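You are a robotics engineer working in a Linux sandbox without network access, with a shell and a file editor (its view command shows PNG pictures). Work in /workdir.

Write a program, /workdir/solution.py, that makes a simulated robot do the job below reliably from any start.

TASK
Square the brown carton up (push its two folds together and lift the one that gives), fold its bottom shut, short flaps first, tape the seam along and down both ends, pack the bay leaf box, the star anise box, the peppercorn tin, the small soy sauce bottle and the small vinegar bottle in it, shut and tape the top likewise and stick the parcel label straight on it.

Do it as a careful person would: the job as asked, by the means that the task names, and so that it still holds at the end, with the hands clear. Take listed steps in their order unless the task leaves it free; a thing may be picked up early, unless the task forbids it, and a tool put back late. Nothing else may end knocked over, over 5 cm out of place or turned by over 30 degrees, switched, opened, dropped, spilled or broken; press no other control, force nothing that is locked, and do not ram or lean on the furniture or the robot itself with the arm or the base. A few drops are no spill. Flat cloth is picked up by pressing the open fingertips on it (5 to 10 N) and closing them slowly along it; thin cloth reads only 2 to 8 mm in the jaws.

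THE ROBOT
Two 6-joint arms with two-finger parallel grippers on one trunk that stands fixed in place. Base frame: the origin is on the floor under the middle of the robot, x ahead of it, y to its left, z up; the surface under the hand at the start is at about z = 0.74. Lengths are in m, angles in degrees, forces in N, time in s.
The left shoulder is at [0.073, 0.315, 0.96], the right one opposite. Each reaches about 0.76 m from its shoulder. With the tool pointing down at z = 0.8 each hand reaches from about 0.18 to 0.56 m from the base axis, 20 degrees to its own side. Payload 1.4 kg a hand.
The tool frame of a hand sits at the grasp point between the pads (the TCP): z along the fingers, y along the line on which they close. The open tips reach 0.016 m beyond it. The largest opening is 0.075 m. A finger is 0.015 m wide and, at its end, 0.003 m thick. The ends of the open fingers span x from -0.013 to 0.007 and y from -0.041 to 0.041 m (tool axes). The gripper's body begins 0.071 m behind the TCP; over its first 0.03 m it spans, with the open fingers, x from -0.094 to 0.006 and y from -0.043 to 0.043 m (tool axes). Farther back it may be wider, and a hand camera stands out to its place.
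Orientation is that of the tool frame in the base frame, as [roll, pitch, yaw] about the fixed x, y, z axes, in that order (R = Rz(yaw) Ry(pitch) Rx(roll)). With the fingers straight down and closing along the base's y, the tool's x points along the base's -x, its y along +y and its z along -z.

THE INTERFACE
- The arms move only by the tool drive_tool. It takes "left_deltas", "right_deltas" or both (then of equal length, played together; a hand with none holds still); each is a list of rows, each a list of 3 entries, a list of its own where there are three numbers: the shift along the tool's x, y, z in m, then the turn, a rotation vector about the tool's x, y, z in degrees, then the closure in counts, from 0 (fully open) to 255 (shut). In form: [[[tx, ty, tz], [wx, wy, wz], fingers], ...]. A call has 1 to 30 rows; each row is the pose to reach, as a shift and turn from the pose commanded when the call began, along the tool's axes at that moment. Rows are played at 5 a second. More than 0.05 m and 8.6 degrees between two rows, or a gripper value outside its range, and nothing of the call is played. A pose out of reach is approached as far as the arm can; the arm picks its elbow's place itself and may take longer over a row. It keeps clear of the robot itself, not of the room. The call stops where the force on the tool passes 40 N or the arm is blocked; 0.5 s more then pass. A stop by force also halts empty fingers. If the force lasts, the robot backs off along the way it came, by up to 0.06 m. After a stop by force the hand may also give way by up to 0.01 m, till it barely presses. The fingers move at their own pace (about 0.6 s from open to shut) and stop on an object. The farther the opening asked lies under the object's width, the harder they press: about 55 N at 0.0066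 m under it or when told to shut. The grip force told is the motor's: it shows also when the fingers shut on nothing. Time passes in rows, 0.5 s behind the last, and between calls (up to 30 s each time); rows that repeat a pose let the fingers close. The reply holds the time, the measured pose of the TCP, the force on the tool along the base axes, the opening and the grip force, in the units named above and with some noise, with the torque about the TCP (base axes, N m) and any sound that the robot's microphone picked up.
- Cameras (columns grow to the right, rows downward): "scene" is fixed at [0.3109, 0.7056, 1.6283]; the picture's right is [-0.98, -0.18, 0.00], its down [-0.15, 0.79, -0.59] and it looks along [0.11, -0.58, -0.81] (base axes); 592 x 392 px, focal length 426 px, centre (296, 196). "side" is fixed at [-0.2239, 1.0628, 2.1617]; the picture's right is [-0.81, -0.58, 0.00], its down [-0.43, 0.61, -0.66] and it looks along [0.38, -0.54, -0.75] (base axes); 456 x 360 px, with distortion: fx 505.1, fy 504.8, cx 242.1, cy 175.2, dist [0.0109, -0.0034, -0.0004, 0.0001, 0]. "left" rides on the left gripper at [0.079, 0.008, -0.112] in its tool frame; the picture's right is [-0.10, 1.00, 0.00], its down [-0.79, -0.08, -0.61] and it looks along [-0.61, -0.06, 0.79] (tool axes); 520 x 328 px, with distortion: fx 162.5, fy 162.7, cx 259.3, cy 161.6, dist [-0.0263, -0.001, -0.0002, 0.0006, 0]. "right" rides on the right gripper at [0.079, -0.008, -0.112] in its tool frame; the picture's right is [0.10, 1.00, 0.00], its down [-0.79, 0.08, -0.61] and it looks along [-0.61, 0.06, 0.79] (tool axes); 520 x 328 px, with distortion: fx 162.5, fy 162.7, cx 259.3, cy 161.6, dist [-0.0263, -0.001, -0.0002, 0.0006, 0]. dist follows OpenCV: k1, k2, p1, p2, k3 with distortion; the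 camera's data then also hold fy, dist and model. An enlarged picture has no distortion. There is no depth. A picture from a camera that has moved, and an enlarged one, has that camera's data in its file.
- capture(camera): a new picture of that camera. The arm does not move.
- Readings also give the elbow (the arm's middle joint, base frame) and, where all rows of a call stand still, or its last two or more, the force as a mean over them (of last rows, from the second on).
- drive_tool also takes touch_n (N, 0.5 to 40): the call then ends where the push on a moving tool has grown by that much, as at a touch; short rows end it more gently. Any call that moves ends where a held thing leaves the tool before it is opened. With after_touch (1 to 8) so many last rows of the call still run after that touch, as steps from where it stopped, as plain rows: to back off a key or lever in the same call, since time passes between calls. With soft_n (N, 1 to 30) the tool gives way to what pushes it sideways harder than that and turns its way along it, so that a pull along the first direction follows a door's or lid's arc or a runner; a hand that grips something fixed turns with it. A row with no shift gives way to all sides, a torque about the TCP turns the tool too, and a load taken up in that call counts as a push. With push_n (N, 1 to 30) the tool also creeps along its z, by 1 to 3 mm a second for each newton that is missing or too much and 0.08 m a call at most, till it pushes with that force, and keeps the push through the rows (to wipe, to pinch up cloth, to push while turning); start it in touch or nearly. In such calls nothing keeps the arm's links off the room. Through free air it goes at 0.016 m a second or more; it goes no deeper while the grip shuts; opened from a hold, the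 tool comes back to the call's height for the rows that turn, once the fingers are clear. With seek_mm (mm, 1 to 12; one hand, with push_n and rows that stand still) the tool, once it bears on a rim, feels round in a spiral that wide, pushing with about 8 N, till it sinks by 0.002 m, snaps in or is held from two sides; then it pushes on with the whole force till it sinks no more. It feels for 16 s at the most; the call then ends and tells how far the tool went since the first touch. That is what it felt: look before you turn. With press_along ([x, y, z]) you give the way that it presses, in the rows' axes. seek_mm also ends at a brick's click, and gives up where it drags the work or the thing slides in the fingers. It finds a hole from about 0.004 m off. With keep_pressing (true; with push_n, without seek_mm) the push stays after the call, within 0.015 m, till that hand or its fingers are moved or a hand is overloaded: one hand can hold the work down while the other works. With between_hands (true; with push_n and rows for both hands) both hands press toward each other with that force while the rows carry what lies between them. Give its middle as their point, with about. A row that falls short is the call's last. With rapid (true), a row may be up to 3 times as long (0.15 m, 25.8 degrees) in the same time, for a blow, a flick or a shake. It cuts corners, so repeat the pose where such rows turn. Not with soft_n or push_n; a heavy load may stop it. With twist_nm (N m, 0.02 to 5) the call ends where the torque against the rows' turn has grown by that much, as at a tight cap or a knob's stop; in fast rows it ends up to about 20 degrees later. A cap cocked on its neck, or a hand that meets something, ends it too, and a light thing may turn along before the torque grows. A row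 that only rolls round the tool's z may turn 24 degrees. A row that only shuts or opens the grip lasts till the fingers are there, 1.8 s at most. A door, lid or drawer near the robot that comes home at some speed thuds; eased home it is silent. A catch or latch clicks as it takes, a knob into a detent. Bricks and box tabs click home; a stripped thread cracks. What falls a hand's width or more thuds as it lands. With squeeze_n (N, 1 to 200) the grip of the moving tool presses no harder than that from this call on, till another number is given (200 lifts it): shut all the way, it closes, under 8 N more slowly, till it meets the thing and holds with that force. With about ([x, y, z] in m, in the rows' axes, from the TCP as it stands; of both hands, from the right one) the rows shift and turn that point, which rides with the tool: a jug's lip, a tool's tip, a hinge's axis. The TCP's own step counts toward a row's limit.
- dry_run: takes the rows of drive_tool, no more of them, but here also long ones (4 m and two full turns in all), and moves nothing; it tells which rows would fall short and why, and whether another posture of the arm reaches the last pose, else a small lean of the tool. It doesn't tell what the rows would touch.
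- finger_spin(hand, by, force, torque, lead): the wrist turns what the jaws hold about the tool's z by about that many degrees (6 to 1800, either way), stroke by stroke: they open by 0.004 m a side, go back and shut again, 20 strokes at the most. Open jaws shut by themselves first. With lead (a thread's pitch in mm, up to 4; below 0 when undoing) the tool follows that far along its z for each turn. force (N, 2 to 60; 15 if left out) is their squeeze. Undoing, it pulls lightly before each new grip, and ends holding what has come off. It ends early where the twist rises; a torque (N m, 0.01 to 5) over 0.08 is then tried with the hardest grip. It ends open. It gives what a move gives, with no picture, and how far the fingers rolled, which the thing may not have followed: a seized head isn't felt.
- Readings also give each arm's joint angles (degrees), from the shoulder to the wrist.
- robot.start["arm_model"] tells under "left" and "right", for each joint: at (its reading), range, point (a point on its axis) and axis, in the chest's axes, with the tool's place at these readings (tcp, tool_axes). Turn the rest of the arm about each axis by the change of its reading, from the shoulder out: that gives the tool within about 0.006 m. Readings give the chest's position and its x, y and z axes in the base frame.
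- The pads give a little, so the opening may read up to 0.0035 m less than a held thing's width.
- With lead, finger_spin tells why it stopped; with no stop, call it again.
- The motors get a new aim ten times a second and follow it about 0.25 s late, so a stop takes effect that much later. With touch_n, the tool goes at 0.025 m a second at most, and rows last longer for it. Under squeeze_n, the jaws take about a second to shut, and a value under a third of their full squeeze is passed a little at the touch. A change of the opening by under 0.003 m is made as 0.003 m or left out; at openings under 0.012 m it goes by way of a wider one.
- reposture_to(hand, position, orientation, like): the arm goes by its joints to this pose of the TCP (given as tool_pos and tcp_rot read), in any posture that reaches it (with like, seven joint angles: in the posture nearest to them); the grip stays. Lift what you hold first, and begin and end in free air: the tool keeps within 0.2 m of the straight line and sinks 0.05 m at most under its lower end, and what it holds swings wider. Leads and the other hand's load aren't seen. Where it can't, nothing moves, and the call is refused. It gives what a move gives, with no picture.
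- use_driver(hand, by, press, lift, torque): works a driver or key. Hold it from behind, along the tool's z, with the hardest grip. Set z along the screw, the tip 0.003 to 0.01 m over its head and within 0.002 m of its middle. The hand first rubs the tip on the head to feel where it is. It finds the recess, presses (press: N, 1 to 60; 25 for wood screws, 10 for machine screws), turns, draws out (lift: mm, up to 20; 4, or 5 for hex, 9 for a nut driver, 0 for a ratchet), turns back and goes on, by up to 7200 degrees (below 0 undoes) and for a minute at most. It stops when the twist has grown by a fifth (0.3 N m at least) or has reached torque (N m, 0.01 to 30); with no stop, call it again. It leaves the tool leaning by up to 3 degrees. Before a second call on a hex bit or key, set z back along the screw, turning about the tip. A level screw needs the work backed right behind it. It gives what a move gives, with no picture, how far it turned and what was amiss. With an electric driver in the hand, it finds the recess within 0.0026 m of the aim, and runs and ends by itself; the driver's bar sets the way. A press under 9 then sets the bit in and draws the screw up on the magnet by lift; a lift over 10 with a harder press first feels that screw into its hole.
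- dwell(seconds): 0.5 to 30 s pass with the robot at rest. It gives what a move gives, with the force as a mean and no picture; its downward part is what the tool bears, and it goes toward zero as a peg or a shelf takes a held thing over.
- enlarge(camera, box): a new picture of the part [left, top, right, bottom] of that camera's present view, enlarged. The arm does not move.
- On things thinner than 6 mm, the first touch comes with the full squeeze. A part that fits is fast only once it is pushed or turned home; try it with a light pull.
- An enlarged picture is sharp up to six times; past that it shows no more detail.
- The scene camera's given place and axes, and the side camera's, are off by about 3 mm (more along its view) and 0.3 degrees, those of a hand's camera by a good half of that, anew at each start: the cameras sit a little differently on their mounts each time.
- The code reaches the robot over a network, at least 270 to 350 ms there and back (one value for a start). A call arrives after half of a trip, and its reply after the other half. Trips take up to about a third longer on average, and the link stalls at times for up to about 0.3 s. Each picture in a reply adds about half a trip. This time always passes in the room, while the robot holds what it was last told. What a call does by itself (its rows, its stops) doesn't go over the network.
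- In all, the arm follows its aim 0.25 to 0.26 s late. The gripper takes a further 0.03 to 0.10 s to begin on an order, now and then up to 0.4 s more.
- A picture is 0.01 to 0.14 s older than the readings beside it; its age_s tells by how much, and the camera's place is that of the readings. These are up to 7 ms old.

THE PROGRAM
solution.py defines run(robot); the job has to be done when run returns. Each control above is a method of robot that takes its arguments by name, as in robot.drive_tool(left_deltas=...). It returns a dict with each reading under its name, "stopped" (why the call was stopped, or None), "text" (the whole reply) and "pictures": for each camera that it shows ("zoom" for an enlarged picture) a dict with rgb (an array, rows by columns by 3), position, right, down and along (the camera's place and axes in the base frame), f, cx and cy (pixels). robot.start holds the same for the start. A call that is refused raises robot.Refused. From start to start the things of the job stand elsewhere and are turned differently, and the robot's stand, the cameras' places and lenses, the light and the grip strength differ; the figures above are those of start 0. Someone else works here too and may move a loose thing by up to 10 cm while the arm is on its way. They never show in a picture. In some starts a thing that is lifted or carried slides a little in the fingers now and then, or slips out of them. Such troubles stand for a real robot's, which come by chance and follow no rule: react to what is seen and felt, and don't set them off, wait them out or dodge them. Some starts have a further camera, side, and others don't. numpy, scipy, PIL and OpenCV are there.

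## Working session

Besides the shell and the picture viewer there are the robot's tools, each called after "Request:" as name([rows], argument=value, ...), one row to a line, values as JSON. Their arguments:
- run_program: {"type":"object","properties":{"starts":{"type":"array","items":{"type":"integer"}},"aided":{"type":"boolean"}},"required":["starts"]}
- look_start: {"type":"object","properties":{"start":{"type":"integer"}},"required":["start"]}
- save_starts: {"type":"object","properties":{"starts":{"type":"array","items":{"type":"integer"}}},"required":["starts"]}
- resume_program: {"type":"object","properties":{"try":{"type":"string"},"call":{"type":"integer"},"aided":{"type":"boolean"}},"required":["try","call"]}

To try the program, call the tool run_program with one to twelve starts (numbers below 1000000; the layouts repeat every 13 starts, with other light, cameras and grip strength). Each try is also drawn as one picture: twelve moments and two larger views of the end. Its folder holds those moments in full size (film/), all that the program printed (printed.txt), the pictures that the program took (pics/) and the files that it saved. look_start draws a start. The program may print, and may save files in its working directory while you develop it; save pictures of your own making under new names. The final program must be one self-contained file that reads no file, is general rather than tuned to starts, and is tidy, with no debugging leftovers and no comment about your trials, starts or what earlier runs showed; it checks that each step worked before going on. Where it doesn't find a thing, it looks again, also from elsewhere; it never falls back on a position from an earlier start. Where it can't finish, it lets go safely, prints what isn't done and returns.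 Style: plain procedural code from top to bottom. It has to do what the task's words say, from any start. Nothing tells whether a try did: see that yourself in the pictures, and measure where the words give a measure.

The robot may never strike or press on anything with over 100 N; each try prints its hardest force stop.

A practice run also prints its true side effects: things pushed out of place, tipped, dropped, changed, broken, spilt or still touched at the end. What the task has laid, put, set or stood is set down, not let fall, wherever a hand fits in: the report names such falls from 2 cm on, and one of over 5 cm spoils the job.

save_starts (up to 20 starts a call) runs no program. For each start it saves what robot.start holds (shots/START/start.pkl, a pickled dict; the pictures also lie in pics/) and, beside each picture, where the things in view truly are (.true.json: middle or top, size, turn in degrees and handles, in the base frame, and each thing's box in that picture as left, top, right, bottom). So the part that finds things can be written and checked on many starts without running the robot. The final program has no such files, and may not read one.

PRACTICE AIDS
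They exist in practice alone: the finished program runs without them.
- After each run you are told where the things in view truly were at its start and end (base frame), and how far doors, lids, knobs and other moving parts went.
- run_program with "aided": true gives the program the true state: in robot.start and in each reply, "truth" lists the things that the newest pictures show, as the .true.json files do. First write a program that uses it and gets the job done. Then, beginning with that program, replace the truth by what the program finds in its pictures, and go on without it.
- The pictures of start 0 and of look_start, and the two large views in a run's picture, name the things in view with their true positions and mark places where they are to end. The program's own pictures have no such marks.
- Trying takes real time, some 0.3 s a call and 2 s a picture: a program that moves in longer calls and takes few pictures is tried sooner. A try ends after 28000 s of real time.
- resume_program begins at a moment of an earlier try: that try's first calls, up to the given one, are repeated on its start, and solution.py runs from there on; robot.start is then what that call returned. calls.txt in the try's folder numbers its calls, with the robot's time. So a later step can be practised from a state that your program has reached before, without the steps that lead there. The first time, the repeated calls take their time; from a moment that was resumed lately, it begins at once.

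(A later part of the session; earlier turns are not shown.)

```bash
cd /workdir && cat new/e_things.py
```

```text
# ---------------------------------------------------------------- finding the coloured things

def patch(colour, middle, u, v, step=0.005):
    """Probes (place, normal, area, colour) on a rectangle with half sides u and v; it faces along u x v."""
    a, b = (np.linspace(-1, 1, 2 * max(2, round(2 * np.linalg.norm(w) / step)) + 1)[1::2] for w in (u, v))
    places = (middle + a[:, None, None] * u + b[:, None] * v).reshape(-1, 3)
    normal = np.cross(u, v)
    return np.column_stack([places, np.tile([*unit(normal), 4 * np.linalg.norm(normal) / len(places), COLOURS.index(colour)], (len(places), 1))])


def brick(colour, low, high, faces="xXyYZ", step=0.005):
    middle, half = (np.array(high) + low) / 2, np.diag(np.subtract(high, low)) / 2
    parts = []
    for face in faces:
        k, sign = "xyz".index(face.lower()), 1 if face.isupper() else -1
        parts.append(patch(colour, middle + sign * half[k], sign * half[(k + 1) % 3], half[(k + 2) % 3], step))
    return np.vstack(parts)


def frame_of(colour, low, high, wide, z=0.0):
    """Probes on a flat band round a rectangle."""
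    (x0, y0), (x1, y1) = low, high
    sides = [(x0 - wide, y0, x0, y1), (x1, y0, x1 + wide, y1), (x0, y0 - wide, x1, y0), (x0, y1, x1, y1 + wide)]
    return np.vstack([brick(colour, [a, b, z - 0.001], [c, d, z], "Z", 0.008) for a, b, c, d in sides])


def turned(profile, middle=NONE, step=0.004):
    """Probes on a turned shape; its profile is a list of (colour, radius, height, next radius, next height), going up and in."""
    rows = []
    for colour, r0, z0, r1, z1 in profile:
        length = math.hypot(r1 - r0, z1 - z0)
        rings = max(1, round(length / step))
        for s in (np.arange(rings) + 0.5) / rings:
            r, z = r0 + s * (r1 - r0), z0 + s * (z1 - z0)
            n = max(5, round(2 * math.pi * r / step))
            for a in (np.arange(n) + s * rings) * 360 / n:
                out = np.array([cos(a), sin(a), 0])
                rows.append([*(middle + r * out + z * UP), *((out * (z1 - z0) + UP * (r0 - r1)) / length), 2 * math.pi * r / n * length / rings, COLOURS.index(colour)])
    return np.array(rows)


def spice_box(colour, size):
    x, y, z = np.array(size) / 2
    return np.vstack([brick(colour, [-x, -y, -z], [x, y, z], "xXyYz"), brick(colour, [-x, y / 2, 0], [x, y, z], "Z"), brick("bright", [-x, -y, 0], [x, y / 2, z], "Z")])


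def weighed(probes, factor):
    return probes * [1, 1, 1, 1, 1, 1, factor, 1]


def bottle(cap, contents):
    body = [("white", 0.022, 0.005, 0.022, 0.039), (cap, 0.022, 0.039, 0.022, 0.046), (contents, 0.022, 0.047, 0.02, 0.058), (contents, 0.02, 0.058, 0.0135, 0.066)]
    return np.vstack([turned(body, -0.0405 * UP), weighed(turned([(cap, 0.0125, 0.067, 0.0125, 0.081), (cap, 0.0125, 0.081, 0, 0.081)], -0.0405 * UP, 0.003), 4)])


COLOURS = ["bright", "white", "green", "blue", "red", "orange", "roll", "purple", "dark", "wood", "table", "other", "dull"]
GOODS = {
    "bay leaf box": dict(size=np.array([0.048, 0.085, 0.032]), round=False, probes=spice_box("green", [0.048, 0.085, 0.032])),
    "star anise box": dict(size=np.array([0.045, 0.065, 0.04]), round=False, probes=spice_box("orange", [0.045, 0.065, 0.04])),
    "peppercorn tin": dict(size=np.array([0.05, 0.05, 0.056]), round=True, probes=turned(
        [("white", 0.024, 0.004, 0.024, 0.036), ("dark", 0.024, 0.038, 0.024, 0.043), ("white", 0.025, 0.045, 0.025, 0.056), ("white", 0.025, 0.056, 0, 0.056),
         ("other", 0.035, 0.064, 0.029, 0.056)], -0.028 * UP)),
    "small soy sauce bottle": dict(size=np.array([0.044, 0.044, 0.081]), round=True, probes=bottle("green", "dark")),
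    "small vinegar bottle": dict(size=np.array([0.044, 0.044, 0.081]), round=True, probes=bottle("blue", "wood"))}
HUB = np.array([0.039, 0.01, 0.0])
GUN_PROBES = np.vstack([brick("red", [-0.1535, -0.028, -0.018], [-0.03, -0.006, 0.018], "xyYZ", 0.006),
                        turned([("red", 0.037, 0.028, 0, 0.028)], HUB, 0.006),
                        weighed(turned([("roll", 0.053, -0.022, 0.053, 0.025), ("roll", 0.053, 0.025, 0.04, 0.025)], HUB, 0.006), 0.4)])
LABEL_PROBES = brick("bright", [-0.038, -0.057, -0.001], [0.038, 0.057, 0], "Z")
HALF_LABEL_PROBES = np.vstack([LABEL_PROBES, weighed(frame_of("dull", [-0.038, -0.057], [0.038, 0.057], 0.012), 2)])
HALF_LABEL_PROBES = HALF_LABEL_PROBES[HALF_LABEL_PROBES[:, 1] > 0]
FEEDER_PROBES = np.vstack([brick("dark", [-0.058, -0.026, -0.075], [0.058, 0.082, 0], "xXY", 0.012), brick("dark", [-0.058, 0.059, -0.01], [0.058, 0.082, 0], "Z"),
                           brick("dark", [-0.058, -0.026, -0.01], [-0.04, 0.059, 0], "Z"), brick("dark", [0.04, -0.026, -0.01], [0.058, 0.059, 0], "Z")])
TRAY_PROBES = np.vstack([frame_of("purple", [-0.08, -0.14], [0.08, 0.14], 0.013), frame_of("wood", [-0.1, -0.16], [0.1, 0.16], 0.008)])
BOARD = pose(NONE, aim([-sin(60), 0, cos(60)], UP))
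BOARD_PROBES = np.vstack([frame_of("white", [-0.2, 0.012], [0.2, 0.293], 0.012), frame_of("other", [-0.212, 0], [0.212, 0.305], 0.02),
                          weighed(brick("white", [-0.2, 0, -0.001], [0.2, 0.3, 0], "Z", 0.02), 0.3)])
TABLE_GRID = np.stack([*np.meshgrid(np.arange(0.3, 0.75, 0.01), np.arange(-0.6, 0.65, 0.01))], -1).reshape(-1, 2)


def ramp(value, none, full):
    return np.clip((value - none) / (full - none), 0, 1)


def colours(picture):
    """For each of the colours a map of how much of it there is; the table's wood is the standard for hue and brightness."""
    if "colours" not in picture:
        logs = np.log(cv2.GaussianBlur(picture["rgb"].astype(np.float32), (0, 0), 0.7) + 8)
        hues = np.dstack([logs[..., 0] - logs[..., 1], logs[..., 2] - logs[..., 1], logs.mean(2)])
        spots = np.column_stack([TABLE_GRID, np.full(len(TABLE_GRID), TABLE)])
        wood = sample(hues, project(picture, spots[in_sight(picture, spots)])[0])
        wood = wood[(np.abs(wood[:, 0] - 0.28) < 0.17) & (np.abs(wood[:, 1] + 0.39) < 0.17)]
        known = S.setdefault("wood", {})
        if len(wood) > 150:
            known[picture["camera"]] = np.r_[np.median(wood[:, :2], 0), np.percentile(wood[:, 2], 60)]
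        a, b, light = (hues - known.get(picture["camera"], [0.27, -0.39, 4.8])).astype(np.float32).transpose(2, 0, 1)
        grey = ramp(np.hypot(a + 0.18, b - 0.29), 0.25, 0.14)
        maps = dict(
            bright=ramp(light, -0.1, 0.2) * ramp(b - a, 0.12, 0.25), white=grey * ramp(light, -0.85, -0.5),
            green=ramp(a, -0.25, -0.38) * ramp(b + a, 0.05, -0.1), blue=ramp(b, 0.42, 0.55) * ramp(a, -0.15, -0.28),
            red=ramp(a, 0.03, 0.15) * ramp(a + b, 0.25, 0.45) * ramp(b - a, 0.4, 0.2), orange=ramp(a, 0.08, 0.2) * ramp(b, 0.25, 0.1),
            roll=ramp(a - b, 0.08, 0.25), purple=ramp(b, 0.38, 0.52) * ramp(a, -0.2, -0.08),
            dark=ramp(light, -0.1, -0.35) * ramp(b, 0, 0.12) * ramp(b, 0.58, 0.45), wood=ramp(np.hypot(a, b), 0.26, 0.14))
        maps["table"] = maps["wood"] * ramp(light, -0.65, -0.4)
        maps["other"] = 1 - maps["white"] * ramp(light, -0.3, 0)
        maps["dull"] = 1 - maps["bright"]
        picture["colours"] = np.vstack([(255 * maps[name]).astype(np.uint8) for name in COLOURS])
    return picture["colours"]


def hue_at(picture, uv, colour):
    """From -1 (not this colour) to 1, at some pixels."""
    return sample(colours(picture), uv + np.multiply.outer(colour, [0, len(picture["rgb"])])) / np.float32(127.5) - 1


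def fineness(picture, place):
    """How much a picture counts for something at this place, by the size of its pixels and the doubt about its camera."""
    distance = project(picture, place)[1]
    return 1 / (2 * (distance / picture["f"]) ** 2 + (0.002 + 0.003 * distance) ** 2)


def best_views(pictures, places, count):
    """The few pictures that show some places best, each with its share of the say."""
    weights = np.array([(in_sight(picture, places).mean() + 0.01) * fineness(picture, places.mean(0)) for picture in pictures])
    best = np.argsort(-weights)[:count]
    return [(pictures[k], weights[k] / weights[best].sum()) for k in best]


def colour_match(picture, probes, T):
    """How well a picture agrees with a thing's probes at each of many poses, from -1 to 1; the more is hidden, the nearer to 0."""
    turn = T[:, :3, :3].transpose(0, 2, 1)
    places = T[:, None, :3, 3] + probes[:, :3] @ turn
    uv, distance = project(picture, places)
    facing = ((probes[:, 3:6] @ turn) * (picture["T"][:3, 3] - places)).sum(-1) / distance
    weight = probes[:, 6] * np.maximum(facing - 0.1, 0)
    seen = sample(picture["sight"], uv, cv2.INTER_NEAREST) > distance + 0.01
    return (weight * seen * hue_at(picture, uv, probes[:, 7])).sum(1) / ((weight * (0.5 + 0.5 * seen)).sum(1) + 0.03 * probes[:, 6].sum())


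def best_of(score, guess, spread, rounds=7, n=150):
    """Improves a guess of some numbers by trying many near it; returns them with their score."""
    dice, guess, cover = np.random.default_rng(0), np.array(guess, float), np.diag(np.square(spread))
    for _ in range(rounds):
        tries = dice.multivariate_normal(guess, cover, n)
        tries[0] = guess
        good = tries[np.argsort(-score(tries))[:n // 8]]
        guess, cover = good.mean(0), 0.25 * cover + np.cov(good.T)
    return guess, score(guess[None])[0]


def flat_poses(numbers, z):
    return pose(np.column_stack([numbers[:, :2], np.full(len(numbers), z)]), rot(UP, numbers[:, 2]))


def lattice(low, high, step, yaws):
    return np.stack(np.meshgrid(np.arange(low[0], high[0], step), np.arange(low[1], high[1], step), yaws), -1).reshape(-1, 3)


def peaks(numbers, scores, count, gap):
    """The best few of many poses that are not beside one another."""
    picks, scores = [], scores.copy()
    for _ in range(count):
        picks.append(numbers[scores.argmax()])
        scores[np.linalg.norm((numbers - picks[-1])[:, :3] * [1, 1, 0.0008], axis=1) < gap] = -9
    return picks


def beside(numbers, old):
    """Which of some poses are at an old place, if there is one."""
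    return np.linalg.norm(numbers[..., :2] - (9 if old is None else old[:2, 3]), axis=-1) < 0.025


def find(pictures, probes, z, low, high, yaws, step=0.012, rest=np.eye(4), old=None):
    """The pose (x, y and yaw within bounds) at which a thing best fits the pictures, and how well it fits the best of them; its old place is favoured."""
    few, numbers = probes[np.random.default_rng(0).choice(len(probes), 100, p=probes[:, 6] / probes[:, 6].sum())], lattice(low, high, step, yaws)
    few[:, 6] = 1
    views = best_views(pictures, flat_poses(numbers[::37], z)[:, :3, 3], 8)
    parts = np.array_split(flat_poses(numbers, z) @ rest, 1 + len(numbers) // 4000)
    rough = sum(share ** 0.5 * np.concatenate([colour_match(picture, few, T) for T in parts]) for picture, share in views)
    results = []
    for start in peaks(numbers, rough, 4, 2 * step) + peaks(numbers, rough + 9 * beside(numbers, old), old is not None, 0):
        views = best_views(pictures, apply(flat_poses(start[None], z)[0] @ rest, few[:, :3]), 5)

        def score(tries):
            return sum(share * colour_match(picture, probes[::1 + len(probes) // 400], flat_poses(tries, z) @ rest) for picture, share in views)

        results.append(best_of(score, start, [0.6 * step, 0.6 * step, 8 if len(yaws) > 1 else 0.01]))
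    D["pooled"] = np.sort([result[1] for result in results])[::-1].round(2)  #dbg
    numbers = max(results, key=lambda result: result[1] + 0.3 * beside(result[0], old))[0]
    T = flat_poses(numbers[None], z) @ rest
    return T[0], max(colour_match(picture, probes, T)[0] for picture in pictures) + 0.25 * beside(numbers, old)


# ---------------------------------------------------------------- the table and the flat carton, seen from above

CELL, CORNER = 0.002, np.array([0.1, -0.9])
CELLS = CORNER + CELL * np.stack(np.meshgrid(np.arange(340), np.arange(720), indexing="ij"), -1)


def from_above(pictures, z, values):
    """The mean, over the pictures that see each cell of a level, of values(picture, the cells' pixels, which of them are seen); and its weight."""
    places, total, weights = np.dstack([CELLS, np.full(CELLS.shape[:2], z)]), 0, 0
    for picture in pictures:
        uv, distance = project(picture, places)
        seen = (sample(picture["sight"], uv, cv2.INTER_NEAREST) > distance + 0.01).astype(np.float32)
        weight = seen * np.minimum(picture["f"] * (picture["T"][2, 3] - z) / distance ** 2 / 600, 1) ** 2
        total, weights = total + weight * values(picture, uv, seen), weights + weight
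    return (total / (weights + 0.01)).astype(np.float32), weights


def table_edges(pictures):
    """The x of the table's near edge and the y of its right edge."""
    bare = from_above(pictures, TABLE, lambda picture, uv, seen: hue_at(picture, uv, COLOURS.index("table")))[0]
    x, y = CELLS[:, 0, 0], CELLS[0, :, 1]
    near = x[np.cumsum(np.percentile(bare[:, np.abs(y) < 0.45], 60, axis=1) - 0.3).argmin()]
    return near, y[np.cumsum(np.percentile(bare[(x > near + 0.02) & (x < near + 0.45)], 85, axis=0) - 0.3).argmin()]


def dark_lines(picture, uv, seen):
    light = seen * np.log(sample(picture["rgb"][..., 0].astype(np.float32), uv) + 8)
    wide, narrow = (cv2.GaussianBlur(light, (0, 0), size) / (cv2.GaussianBlur(seen, (0, 0), size) + 1e-4) for size in (4, 0.8))
    return np.clip(wide - narrow, -0.15, 0.15)


def flat_fits(pictures, low, high, height):
    """The best few poses of the flat carton, by its outline, creases and slots, if its top is at some height; each with its score."""
    lines = from_above(pictures, TABLE + height, dark_lines)[0]
    dark, busy = np.clip(lines / 0.03, -1, 1), np.minimum(cv2.blur(np.abs(lines), (5, 5)) / 0.02, 1)
    lengthwise = np.vstack([np.linspace([x, 0.1, 0], [x, -0.25, 0], 14) for x in (-0.126, -0.0505, 0.0505, 0.126)])
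    crosswise = np.vstack([np.linspace([-0.12, y, 0], [0.12, y, 0], 12) for y in (0.11, -0.038, -0.042, -0.26)])
    plain = np.array([[x, y, 0] for x in (-0.09, -0.02, 0.02, 0.09) for y in (0.08, 0.035, -0.01, -0.07, -0.12, -0.17, -0.22)])

    def score(tries):
        T = flat_poses(tries, 0)
        return sum(weight * sample(image, ((T[:, None, :2, 3] + P @ T[:, :2, :3].transpose(0, 2, 1) - CORNER) / CELL)[..., ::-1]).mean(1)
                   for weight, image, P in ((0.55, dark, lengthwise), (0.55, dark, crosswise), (-0.4, busy, plain)))

    tries = lattice(low, high, 0.004, np.arange(-24, 25, 2))
    starts = peaks(tries, np.concatenate([score(part) for part in np.array_split(tries, 30)]), 3, 0.03)
    return [best_of(score, start, [0.003, 0.003, 1.5]) for start in starts]


def find_flat(pictures, low, high, old):
    """A frame under the middle of the flat carton's lower long wall, and how clearly that shows."""
    fits = [(numbers, score + 0.05 * beside(numbers, old)) for height in (0.008, 0.012, 0.016, 0.02) for numbers, score in flat_fits(pictures, low, high, height)]
    best, score = max(fits, key=lambda fit: fit[1])
    rival = max([other for numbers, other in fits if np.linalg.norm((numbers - best) * [1, 1, 0.003]) > 0.025] + [0])
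    D["pooled"] = np.round([score, rival], 2)  #dbg
    return flat_poses(best[None], TABLE)[0], score + 2 * (score - rival)
```

```bash
cd /workdir && cat new/l_turn.py; sed -n 1,113p new/g_room.py
```

```text
# ---------------------------------------------------------------- turning the carton over

PIVOT, HEEL = np.array([0.0, 0.078, HALF[2] - 0.018]), np.array([0.0, 0.003 - HALF[1], -ON_FLAPS])
WAIST, REACH = PIVOT * [1, 0.2, 1], np.linalg.norm(PIVOT - HEEL)
ON_END = pose([0, 0, END - ON_FLAPS], rot(X, 90))
END_GRIPS = np.array([flap_grip(*option) for option in long_flap_grips(("far", "near"), range(-40, 41, 10), 0.02)])


def nips(hand):
    """Tool poses, in a level frame on the axis that the carton swings about, with a corner of the lower pad on a long wall and the other finger above it."""
    s, poses, corners, own = SIDE[hand], [], [], hand_balls(WIDE)
    swept = [block(pose(NONE, rot(X, angle)) @ pose(-PIVOT), [-ON_SIDE, -END, -ON_FLAPS], [ON_SIDE, END, TOP]) for angle in range(0, 91, 15)]
    for skew, tilt, roll in itertools.product((-45, -30, -15, 15, 30, 45), (50, 60, 70), (-105, -90, -75, 75, 90, 105)):
        R = leaning(90 + 90 * s + skew, tilt, roll)
        corner = TIP + [-0.01 * s * np.sign(R[0, 0]), -WIDE / 2 * np.sign(R[2, 1]), 0]
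        T = tip_at(s * ON_SIDE * X, R, corner)
        if WIDE * abs(R[2, 1]) > 0.056 and abs(R[0, 0]) > 0.24 and (gaps(apply(T, own[:, :3]), swept) - own[:, 3])[own[:, 2] < -0.03].min() > 0.011:
            poses.append(T)
            corners.append(corner)
    return np.array(poses), np.array(corners)


def swing(B, then):
    """The way of that level frame, for a carton that stands at B and is to lie on its end where it would stand at then."""
    first, heel = B @ pose(PIVOT), apply(then @ ON_END, HEEL) * (X + Y) + TABLE * UP
    arc = [pose(heel + REACH * (cos(a) * UP - sin(a) * then[:3, 1]), then[:3, :3]) for a in np.linspace(0, math.degrees(math.acos((PIVOT[1] + END - 0.004) / REACH)), 7)]
    top = moved(first, (TABLE + REACH + 0.012 - first[2, 3]) * UP)
    return [first] + line(first, top, 0.02) + line(top, moved(arc[0], 0.012 * UP), 0.03, 8.0) + arc[1:]


def upturned(B):
    return B @ pose(NONE, rot(X, 180))


def tumble(B, W, n):
    """Poses of the carton, just clear of the table, from lying on an end to standing at W."""
    corners = np.array(list(itertools.product([0], [-END, END], [-ON_BOTTOM, ON_FLAPS])))
    path = []
    for s in np.linspace(0, 1, n):
        R = rot(UP, s * wrap(yaw_of(W) - yaw_of(B))) @ B[:3, :3] @ rot(X, 90 * s)
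        path.append(pose([*(B[:2, 3] + s * (W[:2, 3] - B[:2, 3])), TABLE + 0.015 - (corners @ R[2]).min()], R))
    return path


def end_grip(B, W, there):
    """The room, the hand, the number of its grip and the landing for standing the carton up from its end."""
    flaws = 2 * np.abs(END_GRIPS[:, 1, 3]) - 0.2 * np.abs(END_GRIPS[:, 2, 2])
    return best_tipping(B, room_for(B, END_GRIPS, room("carton")), W, there, flaws, lambda T, k: np.array(tumble(B, T, 13)) @ END_GRIPS[k])


def nip_options(F):
    """For each hand the nips that it has room for on the carton, in the level frame F: their poses, their corners and that room."""
    blocks, options = room("carton"), {}
    for hand in HANDS:
        poses, corners = nips(hand)
        score = np.min([ease(hand, F @ pose(shift) @ poses, blocks, (), WIDE) for shift in (0.035 * SIDE[hand] * X, NONE, 0.1 * UP)], 0)
        options[hand] = [v[score > min(0.5, score.max() - 0.1)] for v in (poses, corners, score)]
    return options


def nip_scores(options, way):
    blocks = room("carton")
    return {hand: np.min([first] + [ease(hand, T @ poses, blocks, (), WIDE) for T in way[::-3][:4] + [way[-1] @ pose(0.035 * SIDE[hand] * X)]], 0)
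            for hand, (poses, _, first) in options.items()}


def carry(spot, goal, way_of):
    """Nips the standing carton between two pads beside a spot, takes it along way_of(where it stands, the place that goal chooses) and returns that place."""
    for _ in range(4):
        B = S["things"]["carton"]
        options = nip_options(B @ pose(spot))
        then = goal(B, options)
        grips = {hand: [v[score.argmax()] for v in options[hand][:2]] for hand, score in nip_scores(options, way_of(B, then)).items()}
        log("  nip room", [score.max().round(2) for score in nip_scores(options, way_of(B, then)).values()])  #dbg
        for hand, (T, _) in grips.items():
            travel(hand, B @ pose(spot + 0.035 * SIDE[hand] * X + 0.01 * UP) @ T, room(), WIDE)
        if find_carton():
            break
    way = way_of(S["things"]["carton"], then)

    def nip(F, force, off=0.0):
        out = {hand: SIDE[hand] * F[:3, 0] for hand in HANDS}
        misses = servo({hand: effort(moved(F @ T, off * out[hand]), -force * out[hand], np.cross(F[:3, :3] @ T[:3, :3] @ corner, -force * out[hand]), out[hand] * (force > 0), corner)
                        for hand, (T, corner) in grips.items()}, 0.012)
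        if max(np.abs(m).max() for m in misses.values()) > 0.012: log("  nip", mm(F[:3, 3]), force, *[mm(m @ F[:3, :3]) for m in misses.values()])  #dbg

    for force, off in ((0, 0.02), (0, 0.01), (0, 0.006), (3, 0), (8, 0)):
        nip(way[0], force, off)
    for F in way[1:]:
        nip(F, 8)
    for force, off in ((3, 0), (0, 0.01), (0, 0.035)):
        nip(way[-1], force, off)
    return then


def end_place(B, options, W, there):
    """Where the carton that stands at B is best laid on its end."""
    def further(then):
        score, _, _, landing = end_grip(upturned(then @ ON_END), W, there)
        fuss = np.add(apart(B, then), apart(then, landing)) @ [0.25, 0.0008]
        return min(*[score.max() for score in nip_scores(options, swing(B, then)).values()], score, 0.75) - fuss

    needs, places = [(hand, inv(B) @ swing(B, B)[-1] @ options[hand][0], WIDE, None) for hand in HANDS], []
    for hand, score in zip(HANDS, there.max(0)):
        ends = backed(upturned(ON_END) @ END_GRIPS[score > min(0.7, score.max() - 0.05)][::3], 0.06)
        places.append(best_place([(hand, ends, 0.045, None)] + needs, ON_FLAPS, np.arange(30, 131, 10), further, 0.025))
    log("  end place", round(max(place[1] for place in places), 2))  #dbg
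    return max(places, key=lambda place: place[1])[0]


def lay_on_end(W, there):
    """Lifts the carton so that it swings between the two pads, and lowers it onto its right end."""
    then = carry(PIVOT, lambda B, options: end_place(B, options, W, there), swing)
    S["things"]["carton"] = then
    expect(upturned(then @ ON_END), OPEN, SHUT)
    find_carton()
    if stands():
        raise Trouble("the carton has not swung onto its end")


def stand_from_end(W, there):
    """Pinches a long flap of the carton that lies on its end, and stands it on its bottom."""
    score, hand, k, landing = end_grip(S["things"]["carton"], W, there)
    log("  end grip", hand, round(score, 2), mm(END_GRIPS[k, :3, 3]), END_GRIPS[k, :3, 2], mm(landing[:2, 3]), round(yaw_of(landing)))  #dbg
    rest(OTHER[hand])
    pinch({hand: END_GRIPS[k]}, 55)
    way = tumble(S["things"]["carton"], landing, 25)
    expect(landing, OPEN, SHUT)
    play({hand: [T @ END_GRIPS[k] for T in way]})
    go(hand, moved(landing @ END_GRIPS[k], -0.003 * UP), step=0.004)
    let_flaps_go([hand], 0.03)
    find_carton()
    log("  stood", truth_line("stood"))  #dbg
    if not stands():
        raise Trouble("the carton has fallen back")


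def turn_over():
    W, there = landings(ON_BOTTOM, END_GRIPS)
    if S["upper"] == SHUT:
        lay_on_end(W, there)
    if not stands():
        stand_from_end(W, there)
    slide_to(packing_place())
    let_flaps_go(HANDS, 0.03)


# ---------------------------------------------------------------- the room

TABLE_LENGTH = 1.3
SHAPES = {"board": ([-0.212, 0, -0.1], [0.212, 0.305, 0.003]), "feeder": ([-0.06, -0.028, -0.075], [0.06, 0.085, -0.001]),
          "label": ([-0.038, -0.057, -0.002], [0.038, 0, 0]), "tray": ([-0.094, -0.154, -0.012], [0.094, 0.154, 0]),
          **{name: (-good["size"] / 2, good["size"] / 2) for name, good in GOODS.items()}}


def known_blocks(*but):
    """Blocks that fill the things on the table, except for those named; a flap's name leaves out that flap."""
    things = {name: T for name, T in S["things"].items() if name not in but}
    blocks = [block(things[name], *corners) for name, corners in SHAPES.items() if name in things]
    if "gun" in things:
        blocks += gun_blocks(things["gun"])
    if "carton" in things:
        blocks += carton_blocks(things["carton"], S["upper"], S["lower"], but) if S["upper"] else [block(things["carton"], [-0.127, -0.26, 0], [0.127, 0.11, 0.008])]
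    return blocks


def room(*but):
    """Blocks for the table, for the shelves at its two ends and for the things on it."""
    near, right = S["edges"]
    return [block(pose(), [near, -1.2, 0.6], [1.2, 1.2, TABLE]), block(pose(), [near + 0.34, right + 0.025, 0], [1.2, -2, 2]),
            block(pose(), [near + 0.1, right - 0.06, 0], [1.2, -2, 2]), block(pose(), [near + 0.1, right + TABLE_LENGTH + 0.03, 0], [1.2, 2, 2])] + known_blocks(*but)


def glance(place, radius=0.2, hands=HANDS):
    """Pictures of a place from the fixed cameras and from those hands that see it."""
    pictures = [look(camera, place, radius) for camera in S["whole"]]
    for hand in hands:
        lens = here(hand) @ pose(LENS)
        if unit(place - lens[:3, 3]) @ lens[:3, :3] @ [-0.61, 0, 0.79] > 0.55:
            pictures.append(look(hand))
    return pictures


def without(picture, blocks):
    """A picture in which some blocks, and whatever is in line with them, count as hidden."""
    sight, grid = picture["sight"].copy(), np.array(list(itertools.product(np.linspace(-1, 1, 7), repeat=3)))
    for back, half in blocks:
        places = apply(inv(back), grid * (half + 0.003))
        places = places[(places - picture["T"][:3, 3]) @ picture["T"][:3, 2] > 0.02]
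        if len(places):
            cv2.fillConvexPoly(sight, cv2.convexHull(project(picture, places)[0].astype(np.int32)), 0)
    return dict(picture, sight=sight, colours=colours(picture))


def over_table(picture):
    """A picture in which whatever is seen against the floor or the shelf counts as hidden."""
    spots = on_level(picture, np.indices(picture["sight"].shape)[::-1].transpose(1, 2, 0), TABLE)
    return dict(picture, sight=picture["sight"] * ((spots[..., 0] > S["edges"][0] + 0.01) & (spots[..., 1] < S["edges"][1] + TABLE_LENGTH - 0.01)))


def find_good(name, pictures, low, high, step, any_way):
    """The pose and the score of one of the goods, standing or lying as it last did; with any_way a round one may do either."""
    good, old, pictures = GOODS[name], S["things"].get(name), [over_table(picture) for picture in pictures]
    floor = TABLE + 0.004 * (np.abs(apply(inv(S["things"]["tray"]), [*(low + high) / 2, TABLE])[:2]) < (0.085, 0.145)).all()
    low, high = np.maximum(low, (S["edges"][0] + 0.025, -1)), np.minimum(high, (1, S["edges"][1] + TABLE_LENGTH - 0.025))

    def fit(toppled):
        yaws, z = [0] if good["round"] and not toppled else np.arange(-180, 180, 15), floor + good["size"][0 if toppled else 2] / 2
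        return find(pictures, good["probes"], z, low, high, yaws, step / (1 + (len(yaws) == 1)), pose(NONE, rot(X, 90 * toppled)), None if any_way else old)

    fits = map(fit, (False, True) if any_way and good["round"] else [old is not None and old[2, 2] < 0.9])
    return max(fits, key=lambda found: sum(colour_match(picture, good["probes"], found[0][None])[0] for picture in pictures))


def search(name, pictures, near=None, within=0.13, step=0.012, any_way=False):
    """A thing's pose and whether it shows clearly; it is sought near a place if one is given."""
    low, high = ((0.25, -0.7), (0.8, 0.75)) if near is None else (near[:2] - within, near[:2] + within)
    pictures = [without(picture, known_blocks(name, "feeder" if name == "label" else "tray")) for picture in pictures]
    if name == "carton":
        T, score = find_flat(pictures, np.maximum(low, (0.3, -0.15)), np.minimum(high, (0.66, 0.4)), S["things"].get(name))
    elif name == "board":
        T, score = find(pictures, BOARD_PROBES, TABLE + 0.005, (0.52, -0.3), (0.85, 0.25), np.arange(-18, 19, 6), 1.5 * step, BOARD)
    elif name == "gun":
        T, score = find(pictures, GUN_PROBES, GUN_LYING, low, high, np.arange(-180, 180, 12), 1.5 * step)
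    elif name == "label":
        T, score = find(pictures, np.vstack([LABEL_PROBES, weighed(FEEDER_PROBES, 0.5)]), TABLE + 0.075, low, high, np.arange(-140, -39, 10), 1.3 * step)
    elif name == "tray":
        T, score = find(pictures, TRAY_PROBES, TABLE + 0.012, np.maximum(low, (0.3, 0)), high, np.arange(0, 180, 7.5), step)
    else:
        T, score = find_good(name, pictures, low, high, step, any_way)
    log("  seen", name, T[:3, 3], round(yaw_of(T)), round(score, 2), true_miss(name, T), D.pop("pooled", ""))  #dbg
    search_seen(name, pictures, T, score)  #dbg
    return T, score > 0.4


def find_all(pictures):
    things, S["edges"] = {}, table_edges(pictures)
    S["things"] = things
    for name in ["carton", "board", "gun", "label", "tray", *sorted(GOODS, key=lambda name: "tin" in name)]:
        near = things["tray"][:3, 3] if name in GOODS else None
        T, clear = search(name, pictures, near, 0.15)
        if not clear:
            T, clear = search(name, glance(T[:3, 3], 0.3) + pictures, near, 0.2, 0.008)
        if not clear:
            raise Trouble(f"the {name} is not to be seen")
        things[name] = T
    things["feeder"] = things["label"]


def survey():
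    open_cameras()
    pictures, rows = measure_arms()
    S.update(survey=([{key: picture[key] for key in ("camera", "given", "read")} for picture in pictures], rows), upper=None, lower=None)
    for hand in HANDS:
        travel(hand, rest_pose(hand), [block(pose(), [0.2, -1, 0.6], [1.2, 1, 0.85])])
    pictures += [look(camera, np.array([0.48, y, TABLE]), 0.22) for camera in S["whole"] for y in (-0.35, 0.0, 0.4)] + [look(hand) for hand in HANDS]
    find_all(pictures)
    record("survey", pictures)  #dbg
```

```bash
cd /workdir && for s in 98 94 112; do sed -n '/CHECK 9/,/CHECK 11/p' runs/108_start$s/log.txt | cut -c1-200; done; cat new/z_run.py
```

```text
CHECK 9 tape its top t=1554.9 cpu=156 11:16 302MB
place [0.465 -0.01 ] 80 score 0.04
nip room [np.float64(0.11), np.float64(0.79)]
carton [434 -127] moved [0 -2] 1 0.27/0.26/399 miss [1 0] 1
nip [450 -7 824] 0 [-2 -4 0] [1 2 -13]
carton [469 -13] moved [4 -3] 2 0.29/0.40/484 miss [3 2] -0
shifted c=[466 -15 748] y=258 t=90 rw=89 B: T:r96,f90,b90
CHECK 10 move it off the tape gun's place t=1604.4 cpu=162 11:17 302MB
label grip [30 1 24 180] 0.46
seen label [0.422 -0.47 0.815] -80 0.78 miss [1 -2] 1 [0.68 0.67 0.67 0.62]
label on [61 -30] 36.2 0.06 miss [-48 -489] 56
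carton [470 -13] moved [1 0] 0 0.28/0.38/487 miss [4 2] 0
label on [-3 1] 8.5 0.68 miss [2 -3] 7
CHECK 11 lay the label on it t=1666.7 cpu=166 11:19 302MB
CHECK 9 tape its top t=1568.3 cpu=131 11:17 284MB
place [0.44 0.04] 90 score 0.3
nip room [np.float64(0.37), np.float64(0.92)]
carton [478 -81] moved [0 -1] 0 0.29/0.43/276 miss [0 1] -0
carton [453 35] moved [13 -5] 6 0.24/0.43/243 miss [1 3] 0
shifted c=[453 31 748] y=264 t=90 rw=90 B:b90 T:r90,f90,b90
CHECK 10 move it off the tape gun's place t=1619.3 cpu=137 11:18 284MB
label grip [30 1 32 180] 0.75
seen label [0.445 -0.306 0.815] -89 0.8 miss [1 4] 1 [0.71 0.7 0.7 0.7 ]
said 1634.4 stopped in row 5 (right hand): the held thing left the tool; the commanded pose is now the measured one
FAILED the arm stopped in row 5 (right hand): the held thing left the tool; the commanded pose is now the measured one [' lay_label(take_label())', ' File "solution.py", line 2522, in take_label', ' ~
last: ['left_joint angles: [-9.2, -24.8, 0.0, 119.6, 61.9, 85.6, -6.6]', 'right_joint angles: [-30.9, 15.3, 0.0, 147.2, -15.9, 41.2, 41.9]', "right joints allow a turn about the tool's z of: [70.0, -1
carton [452 35] moved [-1 0] 0 0.26/0.70/244 miss [-1 3] 0
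label grip [30 1 32 180] 0.75
seen label [0.444 -0.306 0.815] -89 0.78 miss [1 2] 2 [0.71 0.71 0.7 0.7 ]
label on [13 -43] 6.8 0.41 miss [-42 -311] 17
carton [453 37] moved [0 2] 0 0.25/0.32/238 miss [0 5] -0
label on [-1 11] -2.8 0.68 miss [2 4] 2
CHECK 11 lay the label on it t=1712.4 cpu=142 11:20 284MB
CHECK 9 tape its top t=1625.4 cpu=148 11:18 310MB
place [0.365 0.165] 50 score 0.5
nip room [np.float64(0.69), np.float64(0.58)]
carton [469 -102] moved [1 -3] 0 0.27/0.24/314 miss [3 -3] 0
nip [353 175 824] 0 [-2 1 2] [1 2 -16]
carton [366 169] moved [1 4] 3 0.30/0.32/311 miss [0 2] 0
shifted c=[365 167 748] y=227 t=90 rw=90 B: T:l90,r90,f90,b90
CHECK 10 move it off the tape gun's place t=1682.9 cpu=152 11:19 310MB
label grip [-60 -1 24 0] 0.66
seen label [0.382 -0.307 0.815] -102 0.57 miss [-7 1] -1 [0.53 0.52 0.49 0.45]
label on [50 6] 56.7 0.49 miss [29 -494] -85
label grip [-60 -1 24 0] 0.66
seen label [0.36 -0.384 0.815] -93 0.29 miss [-7 -153] 39 [0.29 0.28 0.26 0.24]
seen label [0.336 -0.374 0.815] -106 0.27 miss [-31 -143] 25 [0.29 0.29 0.28 0.27]
seen label [0.404 -0.336 0.815] -14 0.54 miss [61 -75] -141 [0.35 0.33 0.27 0.24]
label grip [-45 1 32 0] 0.62
seen label [0.34 -0.436 0.815] -38 0.13 miss [-15 -50] -115 [0.13 0.13 0.09 0.08]
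seen label [0.34 -0.435 0.815] -39 0.14 miss [-15 -49] -116 [0.15 0.14 0.1 0.06]
seen label [0.291 -0.427 0.815] -59 0.05 miss [-29 -57] -121 [0.05 0.04 0.04 -0.06]
FAILED the label is not to be seen [' File "solution.py", line 2760, in attempt', ' ~~~~^^', ' lay_label(take_label())', ' File "solution.py", line 2513, in take_label', ' File "solution.py", line 121
last: ['left_joint angles: [-9.2, -23.3, 0.0, 118.6, 62.2, 87.6, -6.0]', 'right_joint angles: [3.1, -11.0, 0.0, 125.2, 47.2, 83.7, -28.7]', "right joints allow a turn about the tool's z of: [160.0, -9
carton [365 169] moved [0 1] 0 0.30/0.33/308 miss [0 2] 0
label grip [-45 1 32 0] 0.62
seen label [0.377 -0.262 0.815] -128 0.16 miss [57 108] 170 [0.11 0.1 0.08 0.06]
seen label [0.379 -0.26 0.815] -129 0.18 miss [59 110] 169 [0.11 0.09 0.08 0.03]
seen label [0.288 -0.427 0.815] -60 0.05 miss [-32 -57] -122 [0.05 0.04 0.04 -0.01]
FAILED the label is not to be seen [' File "solution.py", line 2760, in attempt', ' ~~~~^^', ' lay_label(take_label())', ' File "solution.py", line 2513, in take_label', ' File "solution.py", line 121
last: ['left_joint angles: [-9.5, -23.3, 0.0, 118.5, 62.2, 87.5, -6.2]', 'right_joint angles: [2.9, -10.9, 0.0, 125.0, 47.3, 83.5, -29.0]', "right joints allow a turn about the tool's z of: [160.0, -9
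# ---------------------------------------------------------------- the job

STEPS = [
    ("look at the table", survey),
    ("lay the tape gun ready", park_gun),
    ("square the carton up", square_up),
    ("stand the carton on its top flaps", stand_on_flaps),
    ("fold its bottom flaps", lambda: fold_flaps(ON_FLAPS)),
    ("tape its bottom", tape_seam),
    ("turn it over", turn_over),
    ("pack the goods", pack),
    ("fold its top flaps", lambda: fold_flaps(ON_BOTTOM)),
    ("tape its top", tape_seam),
    ("move it off the tape gun's place", shift_carton),
    ("lay the label on it", put_label),
    ("press the label on", press_label),
    ("put the tape gun back", return_gun),
]


def note_loss(hand):
    """Where a hand has lost what it held, that is to be sought below it; what has fallen into the open carton is packed."""
    held = S["held"][hand]
    if held and abs(width(hand) - held["width"]) > 0.006:
        empty(hand)
        T = here(hand) @ inv(held["grip"])
        inside = held["name"] in GOODS and (np.abs(apply(inv(S["things"]["carton"]), T[:3, 3]))[:2] < HALF[:2]).all()
        if not inside:
            S["things"][held["name"]] = placed(*T[:2, 3], held["place"][2, 3], yaw_of(T))


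def let_go():
    """Ends all pushing, takes the hands out of the work and puts back what they still hold."""
    wait(1)
    for hand in HANDS:
        note_loss(hand)
    for hand in sorted(HANDS, key=lambda hand: S["held"][hand] is not None):
        with contextlib.suppress(Trouble, S["robot"].Refused):
            go(hand, here(hand))
            if not S["held"][hand]:
                empty(hand)
                jaws(hand, min(width(hand) + 0.012, WIDE))
            if apart(here(hand), rest_pose(hand))[0] > 0.03:
                play({hand: way_out(hand, told(hand), room())})
            if S["held"][hand]:
                (lay_gun if hand == "right" else stand_good)(S["held"][hand]["place"])
            rest(hand)


def attempt(what, step):
    """Tries a step a few times, each time from how things are found to be; tells whether it was done."""
    for tries in range(4):
        try:
            if tries and S.get("upper"):
                find_carton()
            step()
            return True
        except (Trouble, S["robot"].Refused) as trouble:
            print(f"Could not {what}: {trouble}.")
            if failed(trouble, tries): return False  #dbg
            if "edges" in S:
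                let_go()
    return False


def run(robot):
    begin(robot)
    for n, (what, step) in enumerate(STEPS):
        if skip(n):  #dbg
            continue  #dbg
        if not attempt(what, step):
            print("Not done: " + "; ".join(what for what, _ in STEPS[n:]) + ".")
            return
        checkpoint(n)  #dbg
    print("The carton is packed, taped and labelled.")
```

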